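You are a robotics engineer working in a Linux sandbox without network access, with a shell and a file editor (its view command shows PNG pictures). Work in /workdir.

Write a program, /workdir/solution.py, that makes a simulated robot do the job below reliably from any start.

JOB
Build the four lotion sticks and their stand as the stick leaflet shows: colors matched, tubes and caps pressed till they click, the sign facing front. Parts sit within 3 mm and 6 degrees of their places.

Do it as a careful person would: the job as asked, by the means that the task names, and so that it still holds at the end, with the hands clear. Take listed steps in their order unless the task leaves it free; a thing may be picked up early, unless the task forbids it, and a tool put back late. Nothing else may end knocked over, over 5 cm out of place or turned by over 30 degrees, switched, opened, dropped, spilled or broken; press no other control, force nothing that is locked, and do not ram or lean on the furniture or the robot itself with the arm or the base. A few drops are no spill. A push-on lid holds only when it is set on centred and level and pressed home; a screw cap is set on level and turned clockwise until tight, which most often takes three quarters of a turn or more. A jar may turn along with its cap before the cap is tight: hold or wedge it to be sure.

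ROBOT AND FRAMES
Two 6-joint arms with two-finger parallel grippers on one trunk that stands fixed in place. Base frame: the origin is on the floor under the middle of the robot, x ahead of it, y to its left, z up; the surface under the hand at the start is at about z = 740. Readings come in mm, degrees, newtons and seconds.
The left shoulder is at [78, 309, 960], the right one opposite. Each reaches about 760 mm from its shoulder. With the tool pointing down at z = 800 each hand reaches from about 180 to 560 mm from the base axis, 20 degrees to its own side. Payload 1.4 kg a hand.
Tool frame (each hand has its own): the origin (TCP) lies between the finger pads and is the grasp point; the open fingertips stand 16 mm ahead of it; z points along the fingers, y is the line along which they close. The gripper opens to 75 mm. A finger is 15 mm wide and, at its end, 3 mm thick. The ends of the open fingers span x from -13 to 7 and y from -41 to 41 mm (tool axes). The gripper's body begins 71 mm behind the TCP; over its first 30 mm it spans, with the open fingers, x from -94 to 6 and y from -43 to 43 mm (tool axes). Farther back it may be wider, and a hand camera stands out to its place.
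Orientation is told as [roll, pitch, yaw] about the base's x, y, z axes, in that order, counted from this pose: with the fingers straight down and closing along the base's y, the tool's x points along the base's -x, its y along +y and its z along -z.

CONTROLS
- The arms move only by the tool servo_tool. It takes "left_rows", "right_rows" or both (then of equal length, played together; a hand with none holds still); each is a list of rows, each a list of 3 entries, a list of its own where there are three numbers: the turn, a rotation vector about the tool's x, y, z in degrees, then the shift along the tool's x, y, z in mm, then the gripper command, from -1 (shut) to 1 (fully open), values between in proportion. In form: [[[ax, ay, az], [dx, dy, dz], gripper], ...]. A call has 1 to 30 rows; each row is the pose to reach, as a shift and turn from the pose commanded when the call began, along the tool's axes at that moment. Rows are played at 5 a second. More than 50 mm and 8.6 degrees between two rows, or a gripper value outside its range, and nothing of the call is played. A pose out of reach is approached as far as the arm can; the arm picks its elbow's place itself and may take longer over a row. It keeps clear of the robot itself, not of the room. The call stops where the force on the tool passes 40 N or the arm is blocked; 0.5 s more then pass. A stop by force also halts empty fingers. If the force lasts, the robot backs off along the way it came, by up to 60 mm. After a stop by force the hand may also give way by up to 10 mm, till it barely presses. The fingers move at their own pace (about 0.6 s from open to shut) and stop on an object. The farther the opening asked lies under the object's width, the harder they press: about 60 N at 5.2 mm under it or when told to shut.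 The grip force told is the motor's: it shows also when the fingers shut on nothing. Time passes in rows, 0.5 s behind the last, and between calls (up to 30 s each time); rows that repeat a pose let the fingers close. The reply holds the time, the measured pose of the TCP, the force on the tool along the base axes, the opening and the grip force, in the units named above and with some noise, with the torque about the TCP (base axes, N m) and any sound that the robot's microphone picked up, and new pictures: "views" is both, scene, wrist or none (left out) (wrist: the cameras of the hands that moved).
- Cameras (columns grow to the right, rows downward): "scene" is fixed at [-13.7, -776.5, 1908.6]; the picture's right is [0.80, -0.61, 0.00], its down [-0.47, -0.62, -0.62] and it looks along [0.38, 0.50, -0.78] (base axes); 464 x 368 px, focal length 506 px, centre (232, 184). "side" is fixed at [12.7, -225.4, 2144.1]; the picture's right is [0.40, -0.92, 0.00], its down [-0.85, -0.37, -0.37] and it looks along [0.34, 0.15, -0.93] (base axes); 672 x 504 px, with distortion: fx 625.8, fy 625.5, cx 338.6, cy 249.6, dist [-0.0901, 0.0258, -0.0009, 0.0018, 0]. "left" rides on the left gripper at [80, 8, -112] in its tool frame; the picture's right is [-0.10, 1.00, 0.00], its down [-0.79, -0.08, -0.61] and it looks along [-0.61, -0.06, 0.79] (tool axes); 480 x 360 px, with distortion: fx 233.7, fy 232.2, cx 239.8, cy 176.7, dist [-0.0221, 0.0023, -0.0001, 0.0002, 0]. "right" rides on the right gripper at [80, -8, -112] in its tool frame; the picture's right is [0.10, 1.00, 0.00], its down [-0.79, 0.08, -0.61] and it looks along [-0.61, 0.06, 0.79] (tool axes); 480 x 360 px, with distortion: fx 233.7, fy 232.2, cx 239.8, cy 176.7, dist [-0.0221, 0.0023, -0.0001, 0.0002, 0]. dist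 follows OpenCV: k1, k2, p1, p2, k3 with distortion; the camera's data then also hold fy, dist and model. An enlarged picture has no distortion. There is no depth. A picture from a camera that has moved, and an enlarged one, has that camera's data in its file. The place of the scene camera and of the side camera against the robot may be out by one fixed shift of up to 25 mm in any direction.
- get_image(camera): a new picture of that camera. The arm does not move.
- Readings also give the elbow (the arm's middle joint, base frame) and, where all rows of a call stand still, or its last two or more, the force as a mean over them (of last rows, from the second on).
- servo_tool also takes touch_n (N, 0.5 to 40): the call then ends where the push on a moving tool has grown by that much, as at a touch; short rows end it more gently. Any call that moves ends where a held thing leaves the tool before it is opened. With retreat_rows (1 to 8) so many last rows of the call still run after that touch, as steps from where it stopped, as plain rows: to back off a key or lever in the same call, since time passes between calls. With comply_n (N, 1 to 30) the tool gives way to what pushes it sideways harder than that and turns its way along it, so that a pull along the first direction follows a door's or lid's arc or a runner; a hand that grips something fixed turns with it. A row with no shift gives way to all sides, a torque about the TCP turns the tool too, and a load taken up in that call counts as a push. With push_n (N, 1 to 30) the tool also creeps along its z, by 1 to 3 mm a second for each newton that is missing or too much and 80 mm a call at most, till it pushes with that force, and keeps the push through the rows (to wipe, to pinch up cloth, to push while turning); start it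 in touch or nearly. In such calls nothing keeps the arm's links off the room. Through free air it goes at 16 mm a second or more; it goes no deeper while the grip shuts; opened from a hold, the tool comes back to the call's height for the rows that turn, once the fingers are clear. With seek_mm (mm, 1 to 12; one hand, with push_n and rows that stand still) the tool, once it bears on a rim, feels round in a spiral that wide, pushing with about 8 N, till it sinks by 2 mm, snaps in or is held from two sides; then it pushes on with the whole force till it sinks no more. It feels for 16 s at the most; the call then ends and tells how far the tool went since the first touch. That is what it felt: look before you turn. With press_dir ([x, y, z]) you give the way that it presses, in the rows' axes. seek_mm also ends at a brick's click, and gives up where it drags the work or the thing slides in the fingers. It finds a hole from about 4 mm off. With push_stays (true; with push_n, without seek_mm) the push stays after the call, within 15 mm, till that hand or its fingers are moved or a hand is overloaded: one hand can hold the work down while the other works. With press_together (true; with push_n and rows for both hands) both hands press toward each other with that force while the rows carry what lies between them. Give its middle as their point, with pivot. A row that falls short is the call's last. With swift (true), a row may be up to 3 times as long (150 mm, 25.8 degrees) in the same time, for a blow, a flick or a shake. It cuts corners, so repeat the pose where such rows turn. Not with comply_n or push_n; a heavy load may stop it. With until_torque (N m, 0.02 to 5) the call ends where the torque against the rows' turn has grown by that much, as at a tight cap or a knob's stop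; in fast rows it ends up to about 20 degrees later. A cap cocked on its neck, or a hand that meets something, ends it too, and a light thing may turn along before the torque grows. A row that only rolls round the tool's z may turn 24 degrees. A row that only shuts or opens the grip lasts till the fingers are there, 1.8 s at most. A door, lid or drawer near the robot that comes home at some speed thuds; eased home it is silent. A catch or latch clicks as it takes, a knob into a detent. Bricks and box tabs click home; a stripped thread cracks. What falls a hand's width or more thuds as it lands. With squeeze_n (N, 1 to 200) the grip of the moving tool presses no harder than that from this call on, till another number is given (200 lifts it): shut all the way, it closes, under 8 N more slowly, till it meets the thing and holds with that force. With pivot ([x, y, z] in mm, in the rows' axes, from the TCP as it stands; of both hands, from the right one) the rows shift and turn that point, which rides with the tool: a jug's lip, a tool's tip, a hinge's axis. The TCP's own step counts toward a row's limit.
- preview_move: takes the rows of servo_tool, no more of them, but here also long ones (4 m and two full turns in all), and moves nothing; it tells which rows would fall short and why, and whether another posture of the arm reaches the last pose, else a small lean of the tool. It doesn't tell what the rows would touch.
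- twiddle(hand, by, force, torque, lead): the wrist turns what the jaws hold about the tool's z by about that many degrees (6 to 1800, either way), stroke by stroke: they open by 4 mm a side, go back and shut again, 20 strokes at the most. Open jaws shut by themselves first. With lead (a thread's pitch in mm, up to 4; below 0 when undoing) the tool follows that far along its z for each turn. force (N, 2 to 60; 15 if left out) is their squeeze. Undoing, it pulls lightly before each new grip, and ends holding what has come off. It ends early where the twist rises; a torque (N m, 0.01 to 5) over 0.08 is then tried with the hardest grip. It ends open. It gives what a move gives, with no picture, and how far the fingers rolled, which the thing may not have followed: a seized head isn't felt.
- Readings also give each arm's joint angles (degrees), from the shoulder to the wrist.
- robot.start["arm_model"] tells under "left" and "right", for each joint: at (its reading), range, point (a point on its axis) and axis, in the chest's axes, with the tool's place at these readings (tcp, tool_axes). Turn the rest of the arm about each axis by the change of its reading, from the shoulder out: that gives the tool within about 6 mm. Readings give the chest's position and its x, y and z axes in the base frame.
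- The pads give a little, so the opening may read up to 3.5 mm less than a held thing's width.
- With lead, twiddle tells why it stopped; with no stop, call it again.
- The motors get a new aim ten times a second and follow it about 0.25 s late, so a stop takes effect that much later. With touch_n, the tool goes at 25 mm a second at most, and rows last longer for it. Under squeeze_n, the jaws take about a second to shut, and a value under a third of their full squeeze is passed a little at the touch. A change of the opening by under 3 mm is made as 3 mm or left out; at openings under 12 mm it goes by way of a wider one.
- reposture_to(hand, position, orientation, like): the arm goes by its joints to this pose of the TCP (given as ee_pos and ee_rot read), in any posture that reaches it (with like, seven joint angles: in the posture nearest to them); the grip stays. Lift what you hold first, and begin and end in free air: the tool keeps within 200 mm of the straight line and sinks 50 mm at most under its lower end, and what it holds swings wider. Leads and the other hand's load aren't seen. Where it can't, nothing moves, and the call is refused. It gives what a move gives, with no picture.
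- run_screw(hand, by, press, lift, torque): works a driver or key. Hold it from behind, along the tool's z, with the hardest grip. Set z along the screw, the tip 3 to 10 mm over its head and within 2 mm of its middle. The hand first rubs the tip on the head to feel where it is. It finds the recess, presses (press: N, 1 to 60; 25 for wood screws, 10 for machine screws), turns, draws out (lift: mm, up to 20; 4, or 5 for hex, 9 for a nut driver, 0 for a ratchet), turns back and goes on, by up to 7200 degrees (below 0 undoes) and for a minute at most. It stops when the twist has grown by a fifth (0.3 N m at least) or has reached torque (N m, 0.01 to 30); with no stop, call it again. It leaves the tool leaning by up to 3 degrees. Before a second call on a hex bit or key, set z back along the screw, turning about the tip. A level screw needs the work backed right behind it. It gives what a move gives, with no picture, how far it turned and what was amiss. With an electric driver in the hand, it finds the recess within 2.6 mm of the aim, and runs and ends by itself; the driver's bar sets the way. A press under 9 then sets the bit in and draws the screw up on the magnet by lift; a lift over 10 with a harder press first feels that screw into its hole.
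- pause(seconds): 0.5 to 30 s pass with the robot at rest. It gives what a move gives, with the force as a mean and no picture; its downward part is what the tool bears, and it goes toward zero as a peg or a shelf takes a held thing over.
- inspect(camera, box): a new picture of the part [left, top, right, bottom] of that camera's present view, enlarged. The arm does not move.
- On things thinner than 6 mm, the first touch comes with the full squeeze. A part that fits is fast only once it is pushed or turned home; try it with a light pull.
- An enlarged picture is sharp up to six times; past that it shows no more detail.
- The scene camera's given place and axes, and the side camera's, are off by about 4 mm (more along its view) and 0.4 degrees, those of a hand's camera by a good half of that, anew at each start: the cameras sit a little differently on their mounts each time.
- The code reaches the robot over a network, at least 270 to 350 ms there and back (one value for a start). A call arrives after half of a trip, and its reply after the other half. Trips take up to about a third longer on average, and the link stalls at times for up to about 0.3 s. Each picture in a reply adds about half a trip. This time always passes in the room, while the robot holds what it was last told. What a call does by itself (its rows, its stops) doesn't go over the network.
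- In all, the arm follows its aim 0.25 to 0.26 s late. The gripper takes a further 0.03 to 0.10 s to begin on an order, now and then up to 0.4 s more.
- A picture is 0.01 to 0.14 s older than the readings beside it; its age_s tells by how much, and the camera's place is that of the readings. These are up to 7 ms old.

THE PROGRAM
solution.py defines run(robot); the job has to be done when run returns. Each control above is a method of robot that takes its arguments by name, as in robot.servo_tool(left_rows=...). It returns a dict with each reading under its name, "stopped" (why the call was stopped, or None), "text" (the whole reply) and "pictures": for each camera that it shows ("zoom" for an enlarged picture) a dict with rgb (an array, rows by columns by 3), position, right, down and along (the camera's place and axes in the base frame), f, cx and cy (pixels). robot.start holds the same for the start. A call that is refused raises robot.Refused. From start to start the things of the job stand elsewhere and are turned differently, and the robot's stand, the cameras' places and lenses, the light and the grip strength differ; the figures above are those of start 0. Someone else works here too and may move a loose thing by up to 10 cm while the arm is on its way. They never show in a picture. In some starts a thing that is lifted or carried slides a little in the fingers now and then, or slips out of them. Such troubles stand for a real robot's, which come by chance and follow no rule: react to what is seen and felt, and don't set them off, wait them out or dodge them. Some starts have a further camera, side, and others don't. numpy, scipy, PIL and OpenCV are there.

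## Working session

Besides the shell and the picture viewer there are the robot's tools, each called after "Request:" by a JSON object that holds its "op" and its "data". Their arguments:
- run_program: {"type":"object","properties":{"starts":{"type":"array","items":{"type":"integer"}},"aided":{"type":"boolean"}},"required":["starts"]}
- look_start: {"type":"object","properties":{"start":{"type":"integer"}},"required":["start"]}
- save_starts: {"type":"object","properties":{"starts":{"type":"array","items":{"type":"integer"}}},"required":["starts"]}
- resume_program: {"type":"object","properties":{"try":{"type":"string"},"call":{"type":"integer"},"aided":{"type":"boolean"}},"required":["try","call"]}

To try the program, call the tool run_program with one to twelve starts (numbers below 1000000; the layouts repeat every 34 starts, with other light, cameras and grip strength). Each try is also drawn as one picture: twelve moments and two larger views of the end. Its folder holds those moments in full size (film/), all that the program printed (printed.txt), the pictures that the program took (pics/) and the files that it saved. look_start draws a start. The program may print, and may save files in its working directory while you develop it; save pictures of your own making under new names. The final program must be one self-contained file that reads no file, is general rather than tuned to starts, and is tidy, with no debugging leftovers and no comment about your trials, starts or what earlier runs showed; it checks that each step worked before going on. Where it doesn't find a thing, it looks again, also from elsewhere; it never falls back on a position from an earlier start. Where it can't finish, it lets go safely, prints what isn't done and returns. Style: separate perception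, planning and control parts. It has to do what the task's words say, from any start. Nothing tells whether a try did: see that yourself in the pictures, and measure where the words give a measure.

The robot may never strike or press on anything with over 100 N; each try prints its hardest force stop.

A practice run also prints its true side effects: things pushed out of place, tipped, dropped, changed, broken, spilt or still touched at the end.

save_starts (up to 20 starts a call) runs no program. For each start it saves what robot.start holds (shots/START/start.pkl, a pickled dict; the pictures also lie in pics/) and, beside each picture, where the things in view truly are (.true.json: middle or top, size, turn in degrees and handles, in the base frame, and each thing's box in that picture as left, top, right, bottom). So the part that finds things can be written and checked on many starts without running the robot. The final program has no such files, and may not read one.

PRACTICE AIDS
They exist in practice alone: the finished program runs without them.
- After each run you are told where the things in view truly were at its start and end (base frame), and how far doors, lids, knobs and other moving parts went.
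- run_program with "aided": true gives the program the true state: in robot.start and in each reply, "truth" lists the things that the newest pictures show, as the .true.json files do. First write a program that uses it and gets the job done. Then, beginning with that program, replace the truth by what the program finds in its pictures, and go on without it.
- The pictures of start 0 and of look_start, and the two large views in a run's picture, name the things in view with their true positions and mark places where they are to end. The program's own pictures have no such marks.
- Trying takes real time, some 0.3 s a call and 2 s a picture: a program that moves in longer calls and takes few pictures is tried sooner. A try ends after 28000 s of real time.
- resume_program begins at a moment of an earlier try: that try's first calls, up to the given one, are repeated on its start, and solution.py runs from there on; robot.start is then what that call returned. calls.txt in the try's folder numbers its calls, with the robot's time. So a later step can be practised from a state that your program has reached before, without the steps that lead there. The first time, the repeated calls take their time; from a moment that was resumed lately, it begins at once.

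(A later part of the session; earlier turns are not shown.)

```bash
cd /workdir && cat src/32_search.py src/35_world.py src/40_planning.py
```

```text
def edge_map(view, inner, outer, direction, slack):
    """Where an edge from one material to another, in one of 16 directions, lies within `slack` pixels."""
    key = (inner, outer, direction, slack)
    if key not in view.maps:
        if "slopes" not in view.maps:
            scale = 4 * (view.rgb.mean(2, keepdims=True) + 30)
            across, down = (cv2.Sobel(view.rgb, -1, *order) / scale for order in ((1, 0), (0, 1)))
            view.maps["slopes"] = [(a * b).sum(2) for a, b in ((across, across), (across, down), (down, down))]
        xx, xy, yy = view.maps["slopes"]
        c, s = np.float32([np.cos(direction * np.pi / 8), np.sin(direction * np.pi / 8)])
        squared = np.maximum(0, c * c * xx + 2 * c * s * xy + s * s * yy - 4 * (s * s * xx - 2 * c * s * xy + c * c * yy))
        edges = squared / (squared + 0.08 ** 2)
        for material, by in ((inner, 2.5), (outer, -2.5)):
            if material < HOLE:
                edges *= np.minimum(1, 2 * np.roll(view.map(material), (round(by * s), round(by * c)), (0, 1)))
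        view.maps[key] = cv2.blur(cv2.dilate(edges, np.ones((slack + 1,) * 2, np.uint8)), (slack + 1,) * 2)
    return view.maps[key]


def slide(view, shape, pose, up, hidden_by, span):
    """The shift in the picture, up to `span` pixels, that best lays a shape on edges, and its score."""
    contour, seen = visible_contour(view, shape, pose, up, hidden_by)
    if len(contour.points) < 12:
        return np.zeros(2), 0.0
    contour = pick(contour, slice(None, None, 1 + len(contour.points) // 150))
    pixels, normals, share = trace(view, contour, pose)
    slack = int(np.clip(2 * round(np.ptp(pixels, axis=0).max() / 80), 2, 8))
    count = int(np.clip(span / slack, 1, 12))
    shifts = np.array(list(itertools.product(np.linspace(-span, span, 2 * count + 1), repeat=2)))
    places = np.clip(np.round(pixels[:, None] + shifts), 0, view.size - 1).astype(int)
    directions = np.round(np.arctan2(normals[:, 1], normals[:, 0]) * 8 / np.pi).astype(int) % 16
    scores = sum(weight * edge_map(view, *kind, slack)[place[:, 1], place[:, 0]]
                 for weight, place, *kind in zip(share, places, contour.inner, contour.outer, directions))
    return shifts[scores.argmax()], scores.max() / (share.sum() + 3) * min(1.0, 0.3 + seen)


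def search(view, camera, shape, material, rests, allowed, hidden_by, taken):
    """Guesses (score, pose), best first, for a shape that rests in one of the poses `rests`.

    Each patch of its main material is tried with each way of resting; `allowed` tells which places
    count, and `taken` lists the points of other things of that material.
    """
    back, eye, up = inverse(camera), camera[:3, 3], camera[2, :3]

    def placed(rest, pixel):
        middle, ray = apply(rest, shape.middle), camera[:3, :3] @ view.rays(pixel)[0]
        return shift(eye + ray * (middle[2] - eye[2]) / min(ray[2], -0.05) - middle) @ rest

    ground = [1.2 * view.map(MATERIAL[name]) for name in ("tray", "mat") if MATERIAL[name] != material]
    mask = np.uint8(view.map(material) > np.maximum(0.25, np.max(ground, axis=0)))
    for points in (apply(back, points) for points in taken):
        if points[:, 2].min() > 20:
            outline = cv2.convexHull(np.int32(np.round(view.pixels(points))))
            cv2.polylines(cv2.fillConvexPoly(mask, outline, 0), [outline], True, 0, 5)
    mask = cv2.morphologyEx(mask, cv2.MORPH_OPEN, np.ones((2, 2), np.uint8))
    _, _, stats, centres = cv2.connectedComponentsWithStats(mask)
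    patches = []
    for (_, _, width, height, area), centre in zip(stats[1:], centres[1:]):
        middle = apply(placed(rests[0], centre), shape.middle)
        size = shape.radius * view.focal[0] / max(apply(back, middle)[2], 30)
        if area > max(8, 0.008 * size ** 2) and allowed(middle, shape.radius):
            patches.append((area, centre, size, max(width, height)))
    guesses = []
    for _, centre, size, extent in sorted(patches, key=lambda patch: -patch[0])[:8]:
        for rest in rests:
            offset, score = slide(view, shape, back @ placed(rest, centre), up, hidden_by, max(0.6 * size, 0.4 * extent))
            guesses.append((score, rest, centre + offset, size))
    results = []
    for _, rest, pixel, size in sorted(guesses, key=lambda guess: -guess[0])[:12]:
        offset, score = slide(view, shape, back @ placed(rest, pixel), up, hidden_by, max(3, 0.12 * size))
        pose = placed(rest, pixel + offset)
        if allowed(apply(pose, shape.middle), 0):
            results.append((score, pose))
    return sorted(results, key=lambda result: -result[0])


# ======================================================================================
# Perception 3: where the things are, and where the hands truly are
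# ======================================================================================

# Spreads of a pose (x, y, z and the turns about them) for a thing that has just been ...
SPOTTED = (25, 25, 0.2, 0.2, 0.2, 8)
SHIFTED = (4, 4, 0.1, 0.1, 0.1, 2)
TOUCHED = (0.6, 0.6, 0.05, 0.05, 0.05, 0.3)
SEATED = (0.7, 0.7, 1.5, 1.2, 1.2, 2)
GRIPPED = (2, 0.15, 2, 0.4, 3, 0.4)
CARRIED = (1, 0.03, 1, 0.1, 1.5, 0.1)
SLID = (4, 0.1, 6, 0.3, 10, 0.3)


class Belief:
    """The covariance of one Kalman filter over the errors of both arms and the places of all things."""

    def __init__(self):
        self.covariance = np.zeros((0, 0))

    def allot(self, spread):
        block = slice(len(self.covariance), len(self.covariance) + len(spread))
        self.covariance = block_diag(self.covariance, np.diag(np.square(spread)))
        return block

    def forget(self, block, keep=0.0):
        self.covariance[block] *= keep
        self.covariance[:, block] *= keep

    def loosen(self, block, root):
        self.covariance[block, block] += root @ root.T

    def widen(self, block, slopes):
        """Slopes by a block of the state as slopes by the whole state."""
        whole = np.zeros((len(slopes), len(self.covariance)))
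        whole[:, block] = slopes
        return whole

    def learn(self, slopes, before, values, after):
        """The step of the state once slopes @ state, of covariance `before`, is found to be `values`."""
        gain = np.linalg.solve(before, slopes @ self.covariance).T
        self.covariance += gain @ (after - before) @ gain.T
        self.covariance = (self.covariance + self.covariance.T) / 2
        return gain @ values


class Thing:
    """`place` is a thing's pose on its carrier, which is an arm, the stand, or None for the table."""

    def __init__(self, name, kind, shape, material, belief, colour=None):
        self.name, self.kind, self.shape, self.colour = name, kind, shape, colour
        self.material, self.belief = MATERIAL[material], belief
        self.block = belief.allot(SPOTTED)
        self.carrier = self.place = None
        self.built = False

    @property
    def pose(self):
        return self.carrier.pose @ self.place if self.carrier else self.place

    @property
    def middle(self):
        return apply(self.pose, self.shape.middle)

    @property
    def skin(self):
        return apply(self.pose, self.shape.skin)

    def put(self, pose, spread, carrier=None):
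        self.carrier, self.place = carrier, inverse(carrier.pose) @ pose if carrier else pose
        self.belief.forget(self.block)
        self.loosen(spread)

    def lose(self):
        self.carrier = self.place = None
        self.built = False

    def loosen(self, spread):
        """Allows for a further move; a held thing turns about the pads, any other about its foot."""
        arm = self.place[:3, 3] - PAD if isinstance(self.carrier, Arm) else np.zeros(3)
        self.belief.loosen(self.block, lever(arm) * spread)

    def slopes(self):
        """How the thing shifts and turns with the filter's state."""
        if not self.carrier:
            return self.belief.widen(self.block, np.eye(6))
        frame = self.carrier.pose
        return (self.belief.widen(self.block, block_diag(frame[:3, :3], frame[:3, :3]))
                + lever(self.pose[:3, 3] - frame[:3, 3]) @ self.carrier.slopes())


class Arm:
    """An arm's readings, their errors, and from both the tool's true `pose`.

    The errors are those of the joints, of the arm's foot, a drift that changes as the arm moves,
    and the camera's seat.
    """

    BENT, FOOT, DRIFT, SEAT = slice(0, 6), slice(6, 9), slice(9, 15), slice(15, 21)
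    SPREAD = np.repeat([1.5, 2.5, 12, 1.0, 0.25, 1.8, 0.2], 3)
    BACKLASH = np.repeat([0.3, 0.06], 3)

    def __init__(self, name, start, picture, belief):
        self.name, self.belief = name, belief
        self.side = 1 if name == "left" else -1
        chest = shift(start["chest position"])
        chest[:3, :3] = Rotation.from_matrix(np.array(start["chest axes"]).T).as_matrix()
        self.chain = Chain(start["arm_model"][name], chest)
        self.errors = np.zeros(len(self.SPREAD))
        self.block = belief.allot(self.SPREAD)
        self.angles = self.held = None
        self.gain = np.ones(3)
        self.read(start)
        self.lens = View(picture)
        self.mount = inverse(self.reading) @ self.lens.pose

    def read(self, reply):
        self.reading = shift(reply[f"{self.name}_ee_pos"]) @ DOWN
        angles = Rotation.from_euler("xyz", reply[f"{self.name}_ee_rot"], degrees=True)
        self.reading[:3, :3] = angles.as_matrix() @ self.reading[:3, :3]
        self.opening = reply[f"{self.name}_gripper_width"]
        told = np.array(reply[f"{self.name}_joint angles"], float)[JOINTS]
        exact = self.chain.refine(self.reading, told)
        before, self.angles = self.angles, told if exact is None else exact
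        if before is not None:
            keep = np.exp(-length(self.angles - before) / 60)
            self.errors[self.DRIFT] *= keep
            drift = slice(self.block.start + self.DRIFT.start, self.block.start + self.DRIFT.stop)
            self.belief.forget(drift, keep)
            self.belief.loosen(drift, np.diag(self.SPREAD[self.DRIFT] * np.sqrt(1 - keep ** 2) + self.BACKLASH))
        self.pose = self.pose_at(self.angles)

    def correct(self, step):
        self.errors += step
        self.pose = self.pose_at(self.angles)

    def pose_at(self, angles):
        bent = self.chain.forward(angles + self.errors[self.BENT])[0]
        return nudge(shift(self.errors[self.FOOT]) @ bent, self.errors[self.DRIFT])

    def angles_for(self, pose, near=None):
        goal = shift(-self.errors[self.FOOT]) @ nudge(pose, -self.errors[self.DRIFT])
        if near is None:
            return self.chain.solve(goal, self.errors[self.BENT])
        return self.chain.refine(goal, near, self.errors[self.BENT])

    @property
    def camera(self):
        return self.pose @ nudge(self.mount, self.errors[self.SEAT])

    def slopes(self):
        """How the tool shifts and turns with the filter's state."""
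        joints = self.chain.jacobian(self.angles + self.errors[self.BENT], self.pose[:3, 3] - self.errors[self.FOOT])
        return self.belief.widen(self.block, np.hstack([joints, np.eye(6)[:, :3], np.eye(6), np.zeros((6, 6))]))

    def camera_slopes(self):
        seat = np.hstack([np.zeros((6, self.SEAT.start)), block_diag(self.pose[:3, :3], self.pose[:3, :3])])
        return lever(self.camera[:3, 3] - self.pose[:3, 3]) @ self.slopes() + self.belief.widen(self.block, seat)

    @property
    def hand(self):
        return hand_shape(round(self.opening)), self.pose


class World:
    def __init__(self, start, pictures):
        self.belief = Belief()
        self.arms = [Arm(name, start, pictures[name], self.belief) for name in ("left", "right")]
        self.things = []
        self.stand = self.add("stand", "stand", stand_shape(), "wood")
        self.trays = [self.add(f"{arm.name} tray", "tray", tray_shape(), "tray") for arm in self.arms]
        self.parts = {kind: [self.add(f"{colour} {kind}", kind, make(colour), shade + colour, colour)
                             for colour in COLOURS]
                      for kind, make, shade in (("dial", dial_shape, ""), ("tube", tube_shape, ""),
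                                                ("refill", refill_shape, "pale "), ("cap", cap_shape, ""))}
        self.parts["post"] = [self.add(f"{order} post", "post", post_shape(), "wood") for order in ("first", "second")]
        self.parts["sign"] = [self.add("sign", "sign", sign_shape(), "wood")]

    def add(self, name, kind, shape, material, colour=None):
        self.things.append(Thing(name, kind, shape, material, self.belief, colour))
        return self.things[-1]

    def known(self):
        return [thing for thing in self.things if thing.place is not None]

    def other(self, arm):
        return self.arms[arm is self.arms[0]]

    def floor(self, point):
        """The height of the tray or table under a point."""
        for tray in self.trays:
            if tray.place is not None and tray.shape.gap(apply(inverse(tray.pose), [(*point[:2], TABLE_Z + 2)]))[0] < 0:
                return TRAY_Z
        return TABLE_Z

    def in_the_way(self, camera, but=()):
        """Everything that can hide things from a camera, in that camera's axes."""
        bodies = [arm.hand for arm in self.arms]
        bodies += [(thing.shape, thing.pose) for thing in self.known() if thing not in but and thing.kind != "tray"]
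        return [(shape, inverse(camera) @ pose) for shape, pose in bodies]

    def neighbours(self, arm, view, target, most=7):
        """The stand and the parts nearest to a thing, as far as a picture shows them."""
        back = inverse(arm.camera)
        things = [thing for thing in self.known() if thing is not target and thing.kind != "tray"
                  and 30 < apply(back, thing.middle)[2] < 500
                  and view.shows(view.pixels(apply(back, thing.skin))).mean() > (0.05 if thing is self.stand else 0.3)]
        return sorted(things, key=lambda thing: (thing is not self.stand, length(thing.middle - target.middle)))[:most]

    def match(self, arm, view, things):
        """Fits the things and the camera to a picture, led by the first thing; learns nothing yet."""
        camera, poses = arm.camera, [thing.pose for thing in things]
        slopes = np.vstack([arm.camera_slopes()] + [thing.slopes() for thing in things])
        noise = [model_noise(thing.shape, thing.middle - camera[:3, 3]) for thing in things]
        before = slopes @ self.belief.covariance @ slopes.T + block_diag(CAMERA_NOISE, *noise)

        def layers_of(values):
            back = inverse(nudge(camera, values[:6]))
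            return [Layer(view, thing.shape, back @ nudge(pose, step), back[:3, 2])
                    for thing, pose, step in zip(things, poses, values[6:].reshape(-1, 6))]

        return Match(things, slopes, before, align_shapes(layers_of, before, self.in_the_way(camera, things)))

    def accept(self, match):
        step = self.belief.learn(match.slopes, match.before, match.fit.values, match.fit.covariance)
        for arm in self.arms:
            arm.correct(step[arm.block])
        for thing in self.known():
            thing.place = nudge(thing.place, step[thing.block])

    def measure(self, arm, view, target):
        """Refines a thing, its neighbours and the arm's errors from a picture.

        Returns the things that were seen, or none if that thing isn't there.
        """
        match = self.match(arm, view, [target] + self.neighbours(arm, view, target))
        good = [thing for thing, support in zip(match.things, match.fit.support) if thing is target or support > FITS]
        if len(good) < len(match.things):
            match = self.match(arm, view, good)
        if match.fit.support[0] <= FITS:
            return []
        self.accept(match)
        return good


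Match = namedtuple("Match", "things slopes before fit")
FITS = 0.5
CAMERA_NOISE = np.diag(np.repeat([0.1, 0.04], 3) ** 2)


def model_noise(shape, sight):
    """The covariance of what a fit gets wrong because the model isn't quite the thing."""
    return block_diag(0.1 ** 2 * np.eye(3) + 0.003 ** 2 * np.outer(sight, sight),
                      np.degrees(0.15 / shape.radius) ** 2 * np.eye(3))


def align_shapes(layers_of, covariance, hidden_by):
    """Like fit_shapes, but first slides the picture of the first shape as far as it may be off."""
    def pixel(values):
        layer = layers_of(values)[0]
        return layer.view.pixels(apply(layer.pose, layer.shape.middle))

    start = np.zeros(len(covariance))
    centre = pixel(start)
    slopes = np.zeros((2, len(start)))
    slopes[:, :12] = np.stack([(pixel(0.01 * step) - centre) / 0.01 for step in np.eye(len(start))[:12]], 1)
    spread = slopes @ covariance @ slopes.T + np.eye(2)
    span = min(3 * np.sqrt(np.linalg.eigvalsh(spread)[-1]), 90)
    while span > 5:
        first, *others = layers_of(start)
        offset, _ = slide(*first, hidden_by + [(other.shape, other.pose) for other in others], span)
        start = start + covariance @ slopes.T @ np.linalg.solve(spread, offset)
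        span /= 6
    return fit_shapes(layers_of, covariance, hidden_by, 10, start)


# ======================================================================================
# Planning 1: ways through free air
# ======================================================================================


class Failed(Exception):
    """A step didn't work."""


def gap_between(first, second):
    """About the distance between two bodies, each a (shape, pose)."""
    relative = inverse(first[1]) @ second[1]
    apart = length(apply(relative, second[0].middle) - first[0].middle) - first[0].radius - second[0].radius
    if apart > 30:
        return apart
    gaps = [30.0]
    for shape, points in ((first[0], apply(relative, second[0].skin)),
                          (second[0], apply(inverse(relative), first[0].skin))):
        near = points[np.linalg.norm(points - shape.middle, axis=1) < shape.radius + 30]
        gaps += [shape.gap(near).min()] if len(near) else []
    return min(gaps)


# The table, the robot's base, and the leaflets at the back.
ROOM = (Shape().block((-200, -900, 0), (900, 900, TABLE_Z)),
        Shape().block((-200, -460, 700), (130, 460, 830)),
        Shape().solid([(x, y, z) for x, z in ((700, TABLE_Z), (790, 1100), (900, TABLE_Z)) for y in (-900, 900)]))


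def clearance(world, arm, tool, opening, ignore=(), loaded=False):
    """The least gap that a hand, if `loaded` with what it holds, would leave to anything."""
    own = [(hand_shape(round(opening)), tool), (CAMERA_ARM, tool)]
    points = apply(tool, np.vstack([shape.skin for shape, _ in own]))
    own += [(arm.held.shape, tool @ arm.held.place)] if loaded and arm.held else []
    others = [(thing.shape, thing.pose) for thing in world.known() if thing not in ignore and thing is not arm.held]
    if world.other(arm) not in ignore:
        others += [world.other(arm).hand, (CAMERA_ARM, world.other(arm).pose)]
    return min([gap_between(a, b) for a in own for b in others] + [shape.gap(points).min() for shape in ROOM])


def straight(arm, goal, angles):
    """Joint angles along a straight line of the tool, or None where it leaves the arm's reach."""
    start = arm.pose_at(angles)
    step = difference(goal, start)
    count = int(max(length(step[:3]) / 20, length(step[3:]) / 6)) + 1
    path = []
    for k in range(1, count + 1):
        angles = arm.angles_for(nudge(start, step * k / count), angles)
        if angles is None:
            return None
        path.append(angles)
    return path


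def swing(start, end):
    return list(np.linspace(start, end, int(abs(end - start).max() / 4) + 2)[1:])


def raised(arm, angles, height):
    """Joint angles that lift the tool to a height, drawing it in where the arm can't reach otherwise."""
    tool = arm.pose_at(angles)
    if tool[2, 3] >= height:
        return []
    inward = unit((arm.chain.foot - tool[:3, 3]) * (1, 1, 0))
    for back in (0, 20, 40, 70, 110):
        path = straight(arm, shift(Z * (height - tool[2, 3]) + back * inward) @ tool, angles)
        if path and arm.chain.slack(path[-1]) > 1:
            return path
    return None


def route(world, arm, goal, opening):
    """Joint angles that take the hand to a pose through free air: up, across as low as may be, and down."""
    end = arm.angles_for(goal)
    if end is None:
        raise Failed(f"the {arm.name} hand can't reach {np.round(goal[:3, 3])}")
    ends = [(tool[:3, 3], clearance(world, arm, tool, opening, loaded=True)) for tool in (arm.pose, goal)]

    def free(angles):
        tool = arm.pose_at(angles)
        wanted = min([18] + [gap - 2 + 0.15 * length((tool[:3, 3] - place)[:2]) for place, gap in ends])
        return lean(tool) > 80 and clearance(world, arm, tool, opening, loaded=True) > wanted

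    ramps = []
    for height in (0, 850, 880, 920, 960, 1000, 1040, 1080):
        up, down = raised(arm, arm.angles, height), raised(arm, end, height)
        if up is not None and down is not None and (up or down or not height) and all(map(free, up + down)):
            ramps.append(([arm.angles] + up, down[::-1] + [end]))
    detours = np.random.default_rng(0).normal(size=(100, 6)) * np.linspace(0, 1, 100)[:, None] * (20, 30, 35, 25, 15, 15)
    for detour, (up, down) in itertools.product(detours, ramps):
        middle = np.clip((up[-1] + down[0]) / 2 + detour, *(arm.chain.limits + (1, -1)).T)
        across = swing(up[-1], middle) + swing(middle, down[0])
        if all(map(free, across[2::4] + across)):
            return up[1:] + across + down[1:]
    raise Failed(f"no free way for the {arm.name} hand to {np.round(goal[:3, 3])}")


def reaches(arm, *poses, slack=4.0):
    angles = None
    for pose in poses:
        angles = arm.angles_for(pose, angles)
        if angles is None or arm.chain.slack(angles) < slack:
            return False
    return True


def awkwardness(arm, tools):
    """How far tool poses are from the one that presses best: tilted 15 degrees away from the arm's foot."""
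    outward = unit((tools[..., :3, 3] - arm.chain.foot) * (1, 1, 0))
    easy = outward * np.sin(np.radians(15)) - Z * np.cos(np.radians(15))
    tilt = np.arccos(np.clip((tools[..., :3, 2] * easy).sum(-1), -1, 1))
    roll = np.arccos(np.clip((tools[..., :3, 1] * cross(Z, outward)).sum(-1), -1, 1))
    return np.degrees(tilt + 0.15 * roll) + 0.05 * np.linalg.norm(tools[..., :3, 3] - arm.chain.foot, axis=-1)


def vantages(world, arm, points, but=(), across=None):
    """Poses, best first, from which a hand's camera sees points past its own fingers.

    The things `but` may hide the points; a line of sight at right angles to `across` is preferred.
    """
    middle, sight = points.mean(0), unit(np.array([-0.27, 0.0, 1.0]))
    heading = bearing(middle - arm.chain.foot)
    tools = np.array([tool_pose(middle, heading + by, tilt) @ shift(-sight * distance - arm.mount[:3, 3])
                      for by in range(-75, 76, 15) for tilt in (10, 25, 38, 50) for distance in (250, 300, 350)])
    eyes = (tools @ arm.mount)[:, :3, 3]
    costs = 0.3 * awkwardness(arm, tools) + 0.15 * np.linalg.norm(eyes - middle, axis=1)
    if across is not None:
        costs += 40 * (unit((middle - eyes)[:, :2]) @ unit(across[:2])) ** 2
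    bodies = [(thing.shape, thing.pose) for thing in world.known() if thing not in but and thing.kind != "tray"]
    bodies += [world.other(arm).hand, (CAMERA_ARM, world.other(arm).pose)]
    points, backs = points[::1 + len(points) // 40], [(shape, inverse(pose)) for shape, pose in bodies]
    for k, eye in enumerate(eyes):
        hidden = [shape.hides(apply(back, points), apply(back, eye), 1.0)
                  for shape, back in backs + [(hand_shape(round(WIDEST)), inverse(tools[k]))]]
        hidden += [~arm.lens.shows(arm.lens.pixels(apply(inverse(tools[k] @ arm.mount), points)), 20)]
        costs[k] += 100 * np.any(hidden, axis=0).mean()
    return (tool for tool in tools[np.argsort(costs)]
            if reaches(arm, tool) and clearance(world, arm, tool, WIDEST) > 22)
```

```bash
cd /workdir && cat src/42_handling.py src/50_control.py
```

```text
# ======================================================================================
# Planning 2: how to take a part, and where it goes
# ======================================================================================

WIDEST = 75.0
BACK_OFF = 45.0

# Where the pads take a part, how wide it is there and how hard they squeeze; how far above its seat
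# it must come in, where it meets the seat's mouth, and the push that sets it home.
Handling = namedtuple("Handling", "height width squeeze clear mouth push snaps")
HANDLING = {
    "dial": Handling(37, 5.4, 20, 6, 6, 4, False),
    "tube": Handling(30, 30.4, 40, 39, 7, 28, True),
    "refill": Handling(55, 23.2, 6, 45, 45, 3, False),
    "cap": Handling(20, 32, 40, 23, 10, 28, True),
    "post": Handling(122, 16, 40, SOCKET_DEPTH, SOCKET_DEPTH, 5, False),
    "sign": Handling(50, 4, 40, 50, 50, 4, False),
}
SEAT_HEIGHTS = {"dial": 0.0, "tube": 18.0, "refill": 25.0, "cap": 60.0}
SLOT_FLOOR = 100.0

Transfer = namedtuple("Transfer", "arm pick hold seat")


def stick_seat(part):
    """Where a part of a stick belongs, in the stand's axes."""
    return shift(*WELLS[part.colour], STAND_TOP - WELL_DEPTH + SEAT_HEIGHTS[part.kind])


def post_seat(socket):
    """The post's slot faces the other socket."""
    return standing(*socket, STAND_TOP - SOCKET_DEPTH, 0 if socket[0] < 0 else 180)


SIGN_SEAT = shift(0, SOCKETS[0][1], STAND_TOP - SOCKET_DEPTH + SLOT_FLOOR)


def turned(seat, step, cost=0.0):
    """A seat in all its turns about the vertical as (cost, pose); `cost` is per degree."""
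    return [(cost * abs(yaw), seat @ turn(Z * yaw)) for yaw in range(step - 180, 181, step)]


def holds(part):
    """The ways to hold a part, as poses of the tool in its axes."""
    step = {"post": 90, "sign": 180}.get(part.kind, 15)
    ways = ((0, 20), (35, 17), (60, 20)) if part.kind == "sign" else [(0, tilt) for tilt in (8, 15, 22, 30, 38, 45)]
    return np.array([turn(Z * heading) @ tool_pose((ahead, 0, HANDLING[part.kind].height), 0, tilt) @ shift(-PAD)
                     for heading in range(0, 360, step) for ahead, tilt in ways])


def picks(part, hold):
    """(cost, pose) of a part as the fingers may take it: the thin sign squares up once it is lifted."""
    if part.kind != "sign":
        return [(0, np.eye(4))]
    return [(1.5 * abs(over) + 3 * abs(yaw), nudge(np.eye(4), np.r_[0, 0, 0, over, 0, yaw], apply(hold, PAD)))
            for over in range(-33, 34, 3) for yaw in range(-15, 16, 5)]


def can_take(world, arm, part, tool):
    return (reaches(arm, tool, tool @ shift(0, 0, -BACK_OFF), shift(Z * 25) @ tool)
            and all(clearance(world, arm, tool @ shift(0, 0, -back), HANDLING[part.kind].width + 22,
                              [part, *world.arms]) > 2 for back in (0, 20)))


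def can_set(world, arm, part, tool):
    return (reaches(arm, tool, tool @ shift(0, 0, -BACK_OFF), shift(Z * (HANDLING[part.kind].clear + 18)) @ tool)
            and clearance(world, arm, tool, HANDLING[part.kind].width + 10, [part, *world.arms]) > 0)


def plan_transfer(world, part, seats):
    """The easiest way to bring a part to one of the seats, given as (cost, pose in the stand's axes)."""
    options, ends = [], np.array([world.stand.pose @ seat for _, seat in seats])
    for arm in world.arms:
        if arm.held is part:
            starts = [(0, None, inverse(part.place))]
        elif part.carrier in world.arms:
            continue
        else:
            starts = [(cost + awkwardness(arm, part.pose @ pick @ hold), pick, hold)
                      for hold in holds(part) for cost, pick in picks(part, hold)]
        for first, pick, hold in starts:
            options += [(first + cost + last, Transfer(arm, pick, hold, seat))
                        for (cost, seat), last in zip(seats, awkwardness(arm, ends @ hold))]
    verdicts = {}

    def passes(test, arm, tool):
        key = (test, arm, tuple(np.round(tool, 2).ravel()))
        if key not in verdicts:
            verdicts[key] = test(world, arm, part, tool)
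        return verdicts[key]

    for _, plan in sorted(options, key=lambda option: option[0]):
        if ((plan.pick is None or passes(can_take, plan.arm, part.pose @ plan.pick @ plan.hold))
                and passes(can_set, plan.arm, world.stand.pose @ plan.seat @ plan.hold)):
            return plan
    raise Failed(f"no hand can bring the {part.name} to its place")


# ======================================================================================
# Planning 3: sliding the stand to where both hands reach it
# ======================================================================================

WORK_PLACE = standing(295, -15, TABLE_Z, -90)
PINCH_OPENING = 52.0


def at_work_place(stand):
    miss = difference(WORK_PLACE, stand.pose)
    return length(miss[:2]) < 18 and abs(miss[5]) < 6


def stand_path(world):
    """Poses along which the stand slides to the work place, as far from other things as it can."""
    stand, step = world.stand, np.array([15.0, 15.0, 10.0])
    corner = np.array([*WORK_PLACE[:2, 3], yaw_of(WORK_PLACE)]) - step * (5, 20, 0)
    size = np.array([32, 38, 36])
    cells = np.indices(size).reshape(3, -1).T
    others = [thing.skin[:, :2] for thing in world.known() if stand not in (thing, thing.carrier)]
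    others = cKDTree(np.vstack(others + [[(x, y) for x in (140, 710) for y in range(-600, 600, 5)]]))
    rim = np.unique(stand.shape.skin[:, :2].round(-1), axis=0)
    plane = np.stack(np.meshgrid(np.arange(0, 900, 4), np.arange(-600, 500, 4), indexing="ij"), -1)
    room = others.query(plane)[0]
    gaps = np.zeros(size)
    for k in range(size[2]):
        points = (corner + step * cells[k::size[2]])[:, None, :2] + rim @ turn(Z * (corner[2] + k * step[2]))[:2, :2].T
        index = np.round((points - plane[0, 0]) / 4).astype(int)
        gaps[:, :, k] = room[index[..., 0], index[..., 1]].min(1).reshape(size[:2])
    price = 1 + (25 / (gaps.ravel() + 2)) ** 4
    links = []
    for move in itertools.product((-1, 0, 1), repeat=3):
        to = cells + move
        inside = np.flatnonzero(((to >= 0) & (to < size))[:, :2].all(1))
        to = np.ravel_multi_index(to[inside].T, size, mode="wrap")
        links.append((length(move) * (price[inside] + price[to]), inside, to))
    weights, rows, columns = map(np.concatenate, zip(*links))

    def cell(pose):
        index = np.round((np.array([*pose[:2, 3], yaw_of(pose)]) - corner) / step).astype(int)
        return np.ravel_multi_index(index, size, mode=("clip", "clip", "wrap"))

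    onward = dijkstra(coo_matrix((weights, (rows, columns))), indices=cell(WORK_PLACE), return_predecessors=True)[1]
    nodes = [cell(stand.pose)]
    while onward[nodes[-1]] >= 0:
        nodes.append(onward[nodes[-1]])
    path = np.vstack([[*stand.pose[:2, 3], yaw_of(stand.pose)], corner + step * cells[nodes[1:] or nodes]])
    path[:, 2] = np.unwrap(path[:, 2], period=360)
    path[1:-1] = (path[:-2] + path[1:-1] + path[2:]) / 3
    return [standing(x, y, stand.pose[2, 3], yaw) for x, y, yaw in path]


def stand_pinches():
    """Poses of the tool, in the stand's axes, that pinch the wood beside the wells with the fingertips."""
    wells = np.array(list(WELLS.values()))
    sites = [(spot, (90, -90)) for spot in (wells[1:] + wells[:-1]) / 2]
    sites += [((x, -41.4), (0, 180)) for x, _ in wells]
    return [tool_pose((*spot, STAND_TOP - WELL_DEPTH + 1.5 + 0.07 * tilt), heading, tilt) @ shift(0, 0, -16)
            for spot, headings in sites for heading in headings for tilt in (0, 12, 24)]


def plan_drag(world):
    """The hand and pinch that take the stand farthest on its way, and the stand's poses that far."""
    stand, path, options = world.stand, stand_path(world), []
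    for arm, pinch in itertools.product(world.arms, stand_pinches()):
        if reaches(arm, path[0] @ pinch, path[0] @ pinch @ shift(0, 0, -BACK_OFF)):
            angles, count = None, 0
            for pose in path:
                angles = arm.angles_for(pose @ pinch, angles)
                if angles is None or arm.chain.slack(angles) < 4:
                    break
                count += 1
            strain = awkwardness(arm, np.array(path[:count]) @ pinch).mean() + 0.1 * length(pinch[:2, 3])
            options.append((strain / 10 - count - 5 * (count == len(path)), count, arm, pinch))
    riders = [thing for thing in world.known() if stand in (thing, thing.carrier)] + world.arms
    for _, count, arm, pinch in sorted(options, key=lambda option: option[0]):
        if (count > 1 and clearance(world, arm, path[0] @ pinch, PINCH_OPENING, [stand, *world.arms]) > 3
                and all(clearance(world, arm, pose @ pinch, PINCH_OPENING, riders) > 8 for pose in path[:count:2])):
            return arm, pinch, path[1:count]
    raise Failed("no hand can move the stand")


# ======================================================================================
# Control 1: moving the arms
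# ======================================================================================

ROW_MM, ROW_DEGREES = 42.0, 7.5
SWERVE = np.array([0.45, 0, 0, 0, 0.6, 0.8])


class Driver:
    """Moves the arms and takes pictures."""

    def __init__(self, robot):
        self.robot = robot
        pictures = {name: robot.get_image(camera=name)["pictures"][name] for name in ("left", "right")}
        self.world = World(robot.start, pictures)
        self.asked = {arm.name: WIDEST for arm in self.world.arms}
        self.sounds = []

    def call(self, name, **arguments):
        reply = getattr(self.robot, name)(**arguments)
        for arm in self.world.arms:
            if f"{arm.name}_ee_pos" in reply:
                arm.read(reply)
        self.sounds += [line for line in reply["text"].splitlines() if line.startswith("heard")]
        return reply

    def play(self, arm, readings, **options):
        """Sends poses, as the arm would read them, as rows."""
        back, grip = inverse(arm.reading), 2 * self.asked[arm.name] / WIDEST - 1
        rows = [[turn_of(back @ pose).tolist(), (back @ pose)[:3, 3].tolist(), grip] for pose in readings]
        return self.call("servo_tool", **{f"{arm.name}_rows": rows}, **options)

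    def follow(self, arm, path, pace=ROW_MM, rest=0, **options):
        """Moves through joint angles at `pace` mm a row; False if the move was stopped."""
        knots = np.array([arm.angles] + list(path))
        poses = [arm.chain.forward(angles)[0] for angles in knots]
        steps = [difference(b, a) for a, b in zip(poses, poses[1:])]
        cost = np.cumsum([0] + [max(length(s[:3]) / pace, length(s[3:]) / ROW_DEGREES, 1e-6) for s in steps])
        marks = np.linspace(0, cost[-1], int(cost[-1]) + 2)[1:]
        rows = [arm.chain.forward(angles)[0] for angles in np.transpose([np.interp(marks, cost, k) for k in knots.T])]
        rows += rows[-1:] * rest
        while rows:
            first, rows = rows[:29], rows[29:]
            if self.play(arm, first, **options)["stopped"]:
                return False
        return True

    def travel(self, arm, goal, opening=None):
        """Goes to a pose through free air."""
        if opening is not None:
            self.asked[arm.name] = opening
        path = route(self.world, arm, goal, max(arm.opening, self.asked[arm.name]))
        if not self.follow(arm, path, 32 if arm.held else ROW_MM, rest=1):
            raise Failed(f"the {arm.name} hand was stopped on its way")

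    def park(self, arm):
        goal = tool_pose((290, 350 * arm.side, 1000), 0, 5)
        if length(difference(goal, arm.pose)) > 40:
            self.travel(arm, goal)

    def line(self, arm, *goals, pace=15.0, **options):
        """Goes straight through poses; False if the move was stopped."""
        path = [arm.angles]
        for goal in goals:
            leg = straight(arm, goal, path[-1])
            if leg is None:
                raise Failed(f"the {arm.name} hand can't reach {np.round(goal[:3, 3])}")
            path += leg
        return self.follow(arm, path[1:], pace, **options)

    def settle(self, arm, goal, within, at=PAD):
        """Corrects what friction and sag have left of the way to a pose, as it shows at a point of the tool."""
        for _ in range(4):
            miss = apply(goal, at) - apply(arm.pose, at)
            if length(miss[:2]) < within and abs(miss[2]) < 1.2 and length(difference(goal, arm.pose)[3:]) < 1.0:
                break
            self.line(arm, goal)

    def land(self, arm, goal, height=8.0):
        """Comes down on a pose slowly, each joint always from the same side, so that friction acts alike."""
        end = arm.angles_for(goal, arm.angles)
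        top = arm.angles_for(shift(Z * height) @ goal, arm.angles)
        if end is None or top is None:
            raise Failed(f"the {arm.name} hand can't reach {np.round(goal[:3, 3])}")
        rows = [arm.chain.forward(end + (top - end) * down + SWERVE * aside)[0]
                for down, aside in zip((1, 1, 0.83, 0.66, 0.5, 0.33, 0.16, 0), (0.5, 1, 0.75, 0.5, 0.25, 0, 0, 0))]
        return not self.play(arm, rows)["stopped"]

    def grip(self, arm, opening, **options):
        self.asked[arm.name] = opening
        self.play(arm, [arm.reading] * 2, **options)

    def push(self, arm, force, rows, **options):
        """Creeps straight down till the tool pushes with a force."""
        return self.play(arm, [arm.reading] * rows, push_n=force, press_dir=(-arm.pose[2, :3]).tolist(), **options)

    def relax(self, arm):
        """Takes the strain out of the soft arm, so that it won't spring when it lets go."""
        self.push(arm, 1, 5, comply_n=1)

    def picture(self, arm, points=None, margin=8.0):
        """A picture of a hand's camera, enlarged so that it just holds the points."""
        if points is None:
            return View(self.call("get_image", camera=arm.name)["pictures"][arm.name], arm.gain)
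        seen = apply(inverse(arm.camera), points)
        pixels, size = arm.lens.pixels(seen), arm.lens.size
        extra = margin * arm.lens.focal[0] / max(seen[:, 2].min(), 50)
        low, high = np.clip(pixels.min(0) - extra, 0, size), np.clip(pixels.max(0) + extra, 0, size)
        half = size / 2 * np.clip(((high - low) / size).max(), 1 / 6, 1)
        middle = np.clip((low + high) / 2, half, size - half)
        box = [int(round(value)) for value in (*(middle - half), *(middle + half))]
        return View(self.call("inspect", camera=arm.name, box=box)["pictures"]["zoom"], arm.gain)
```

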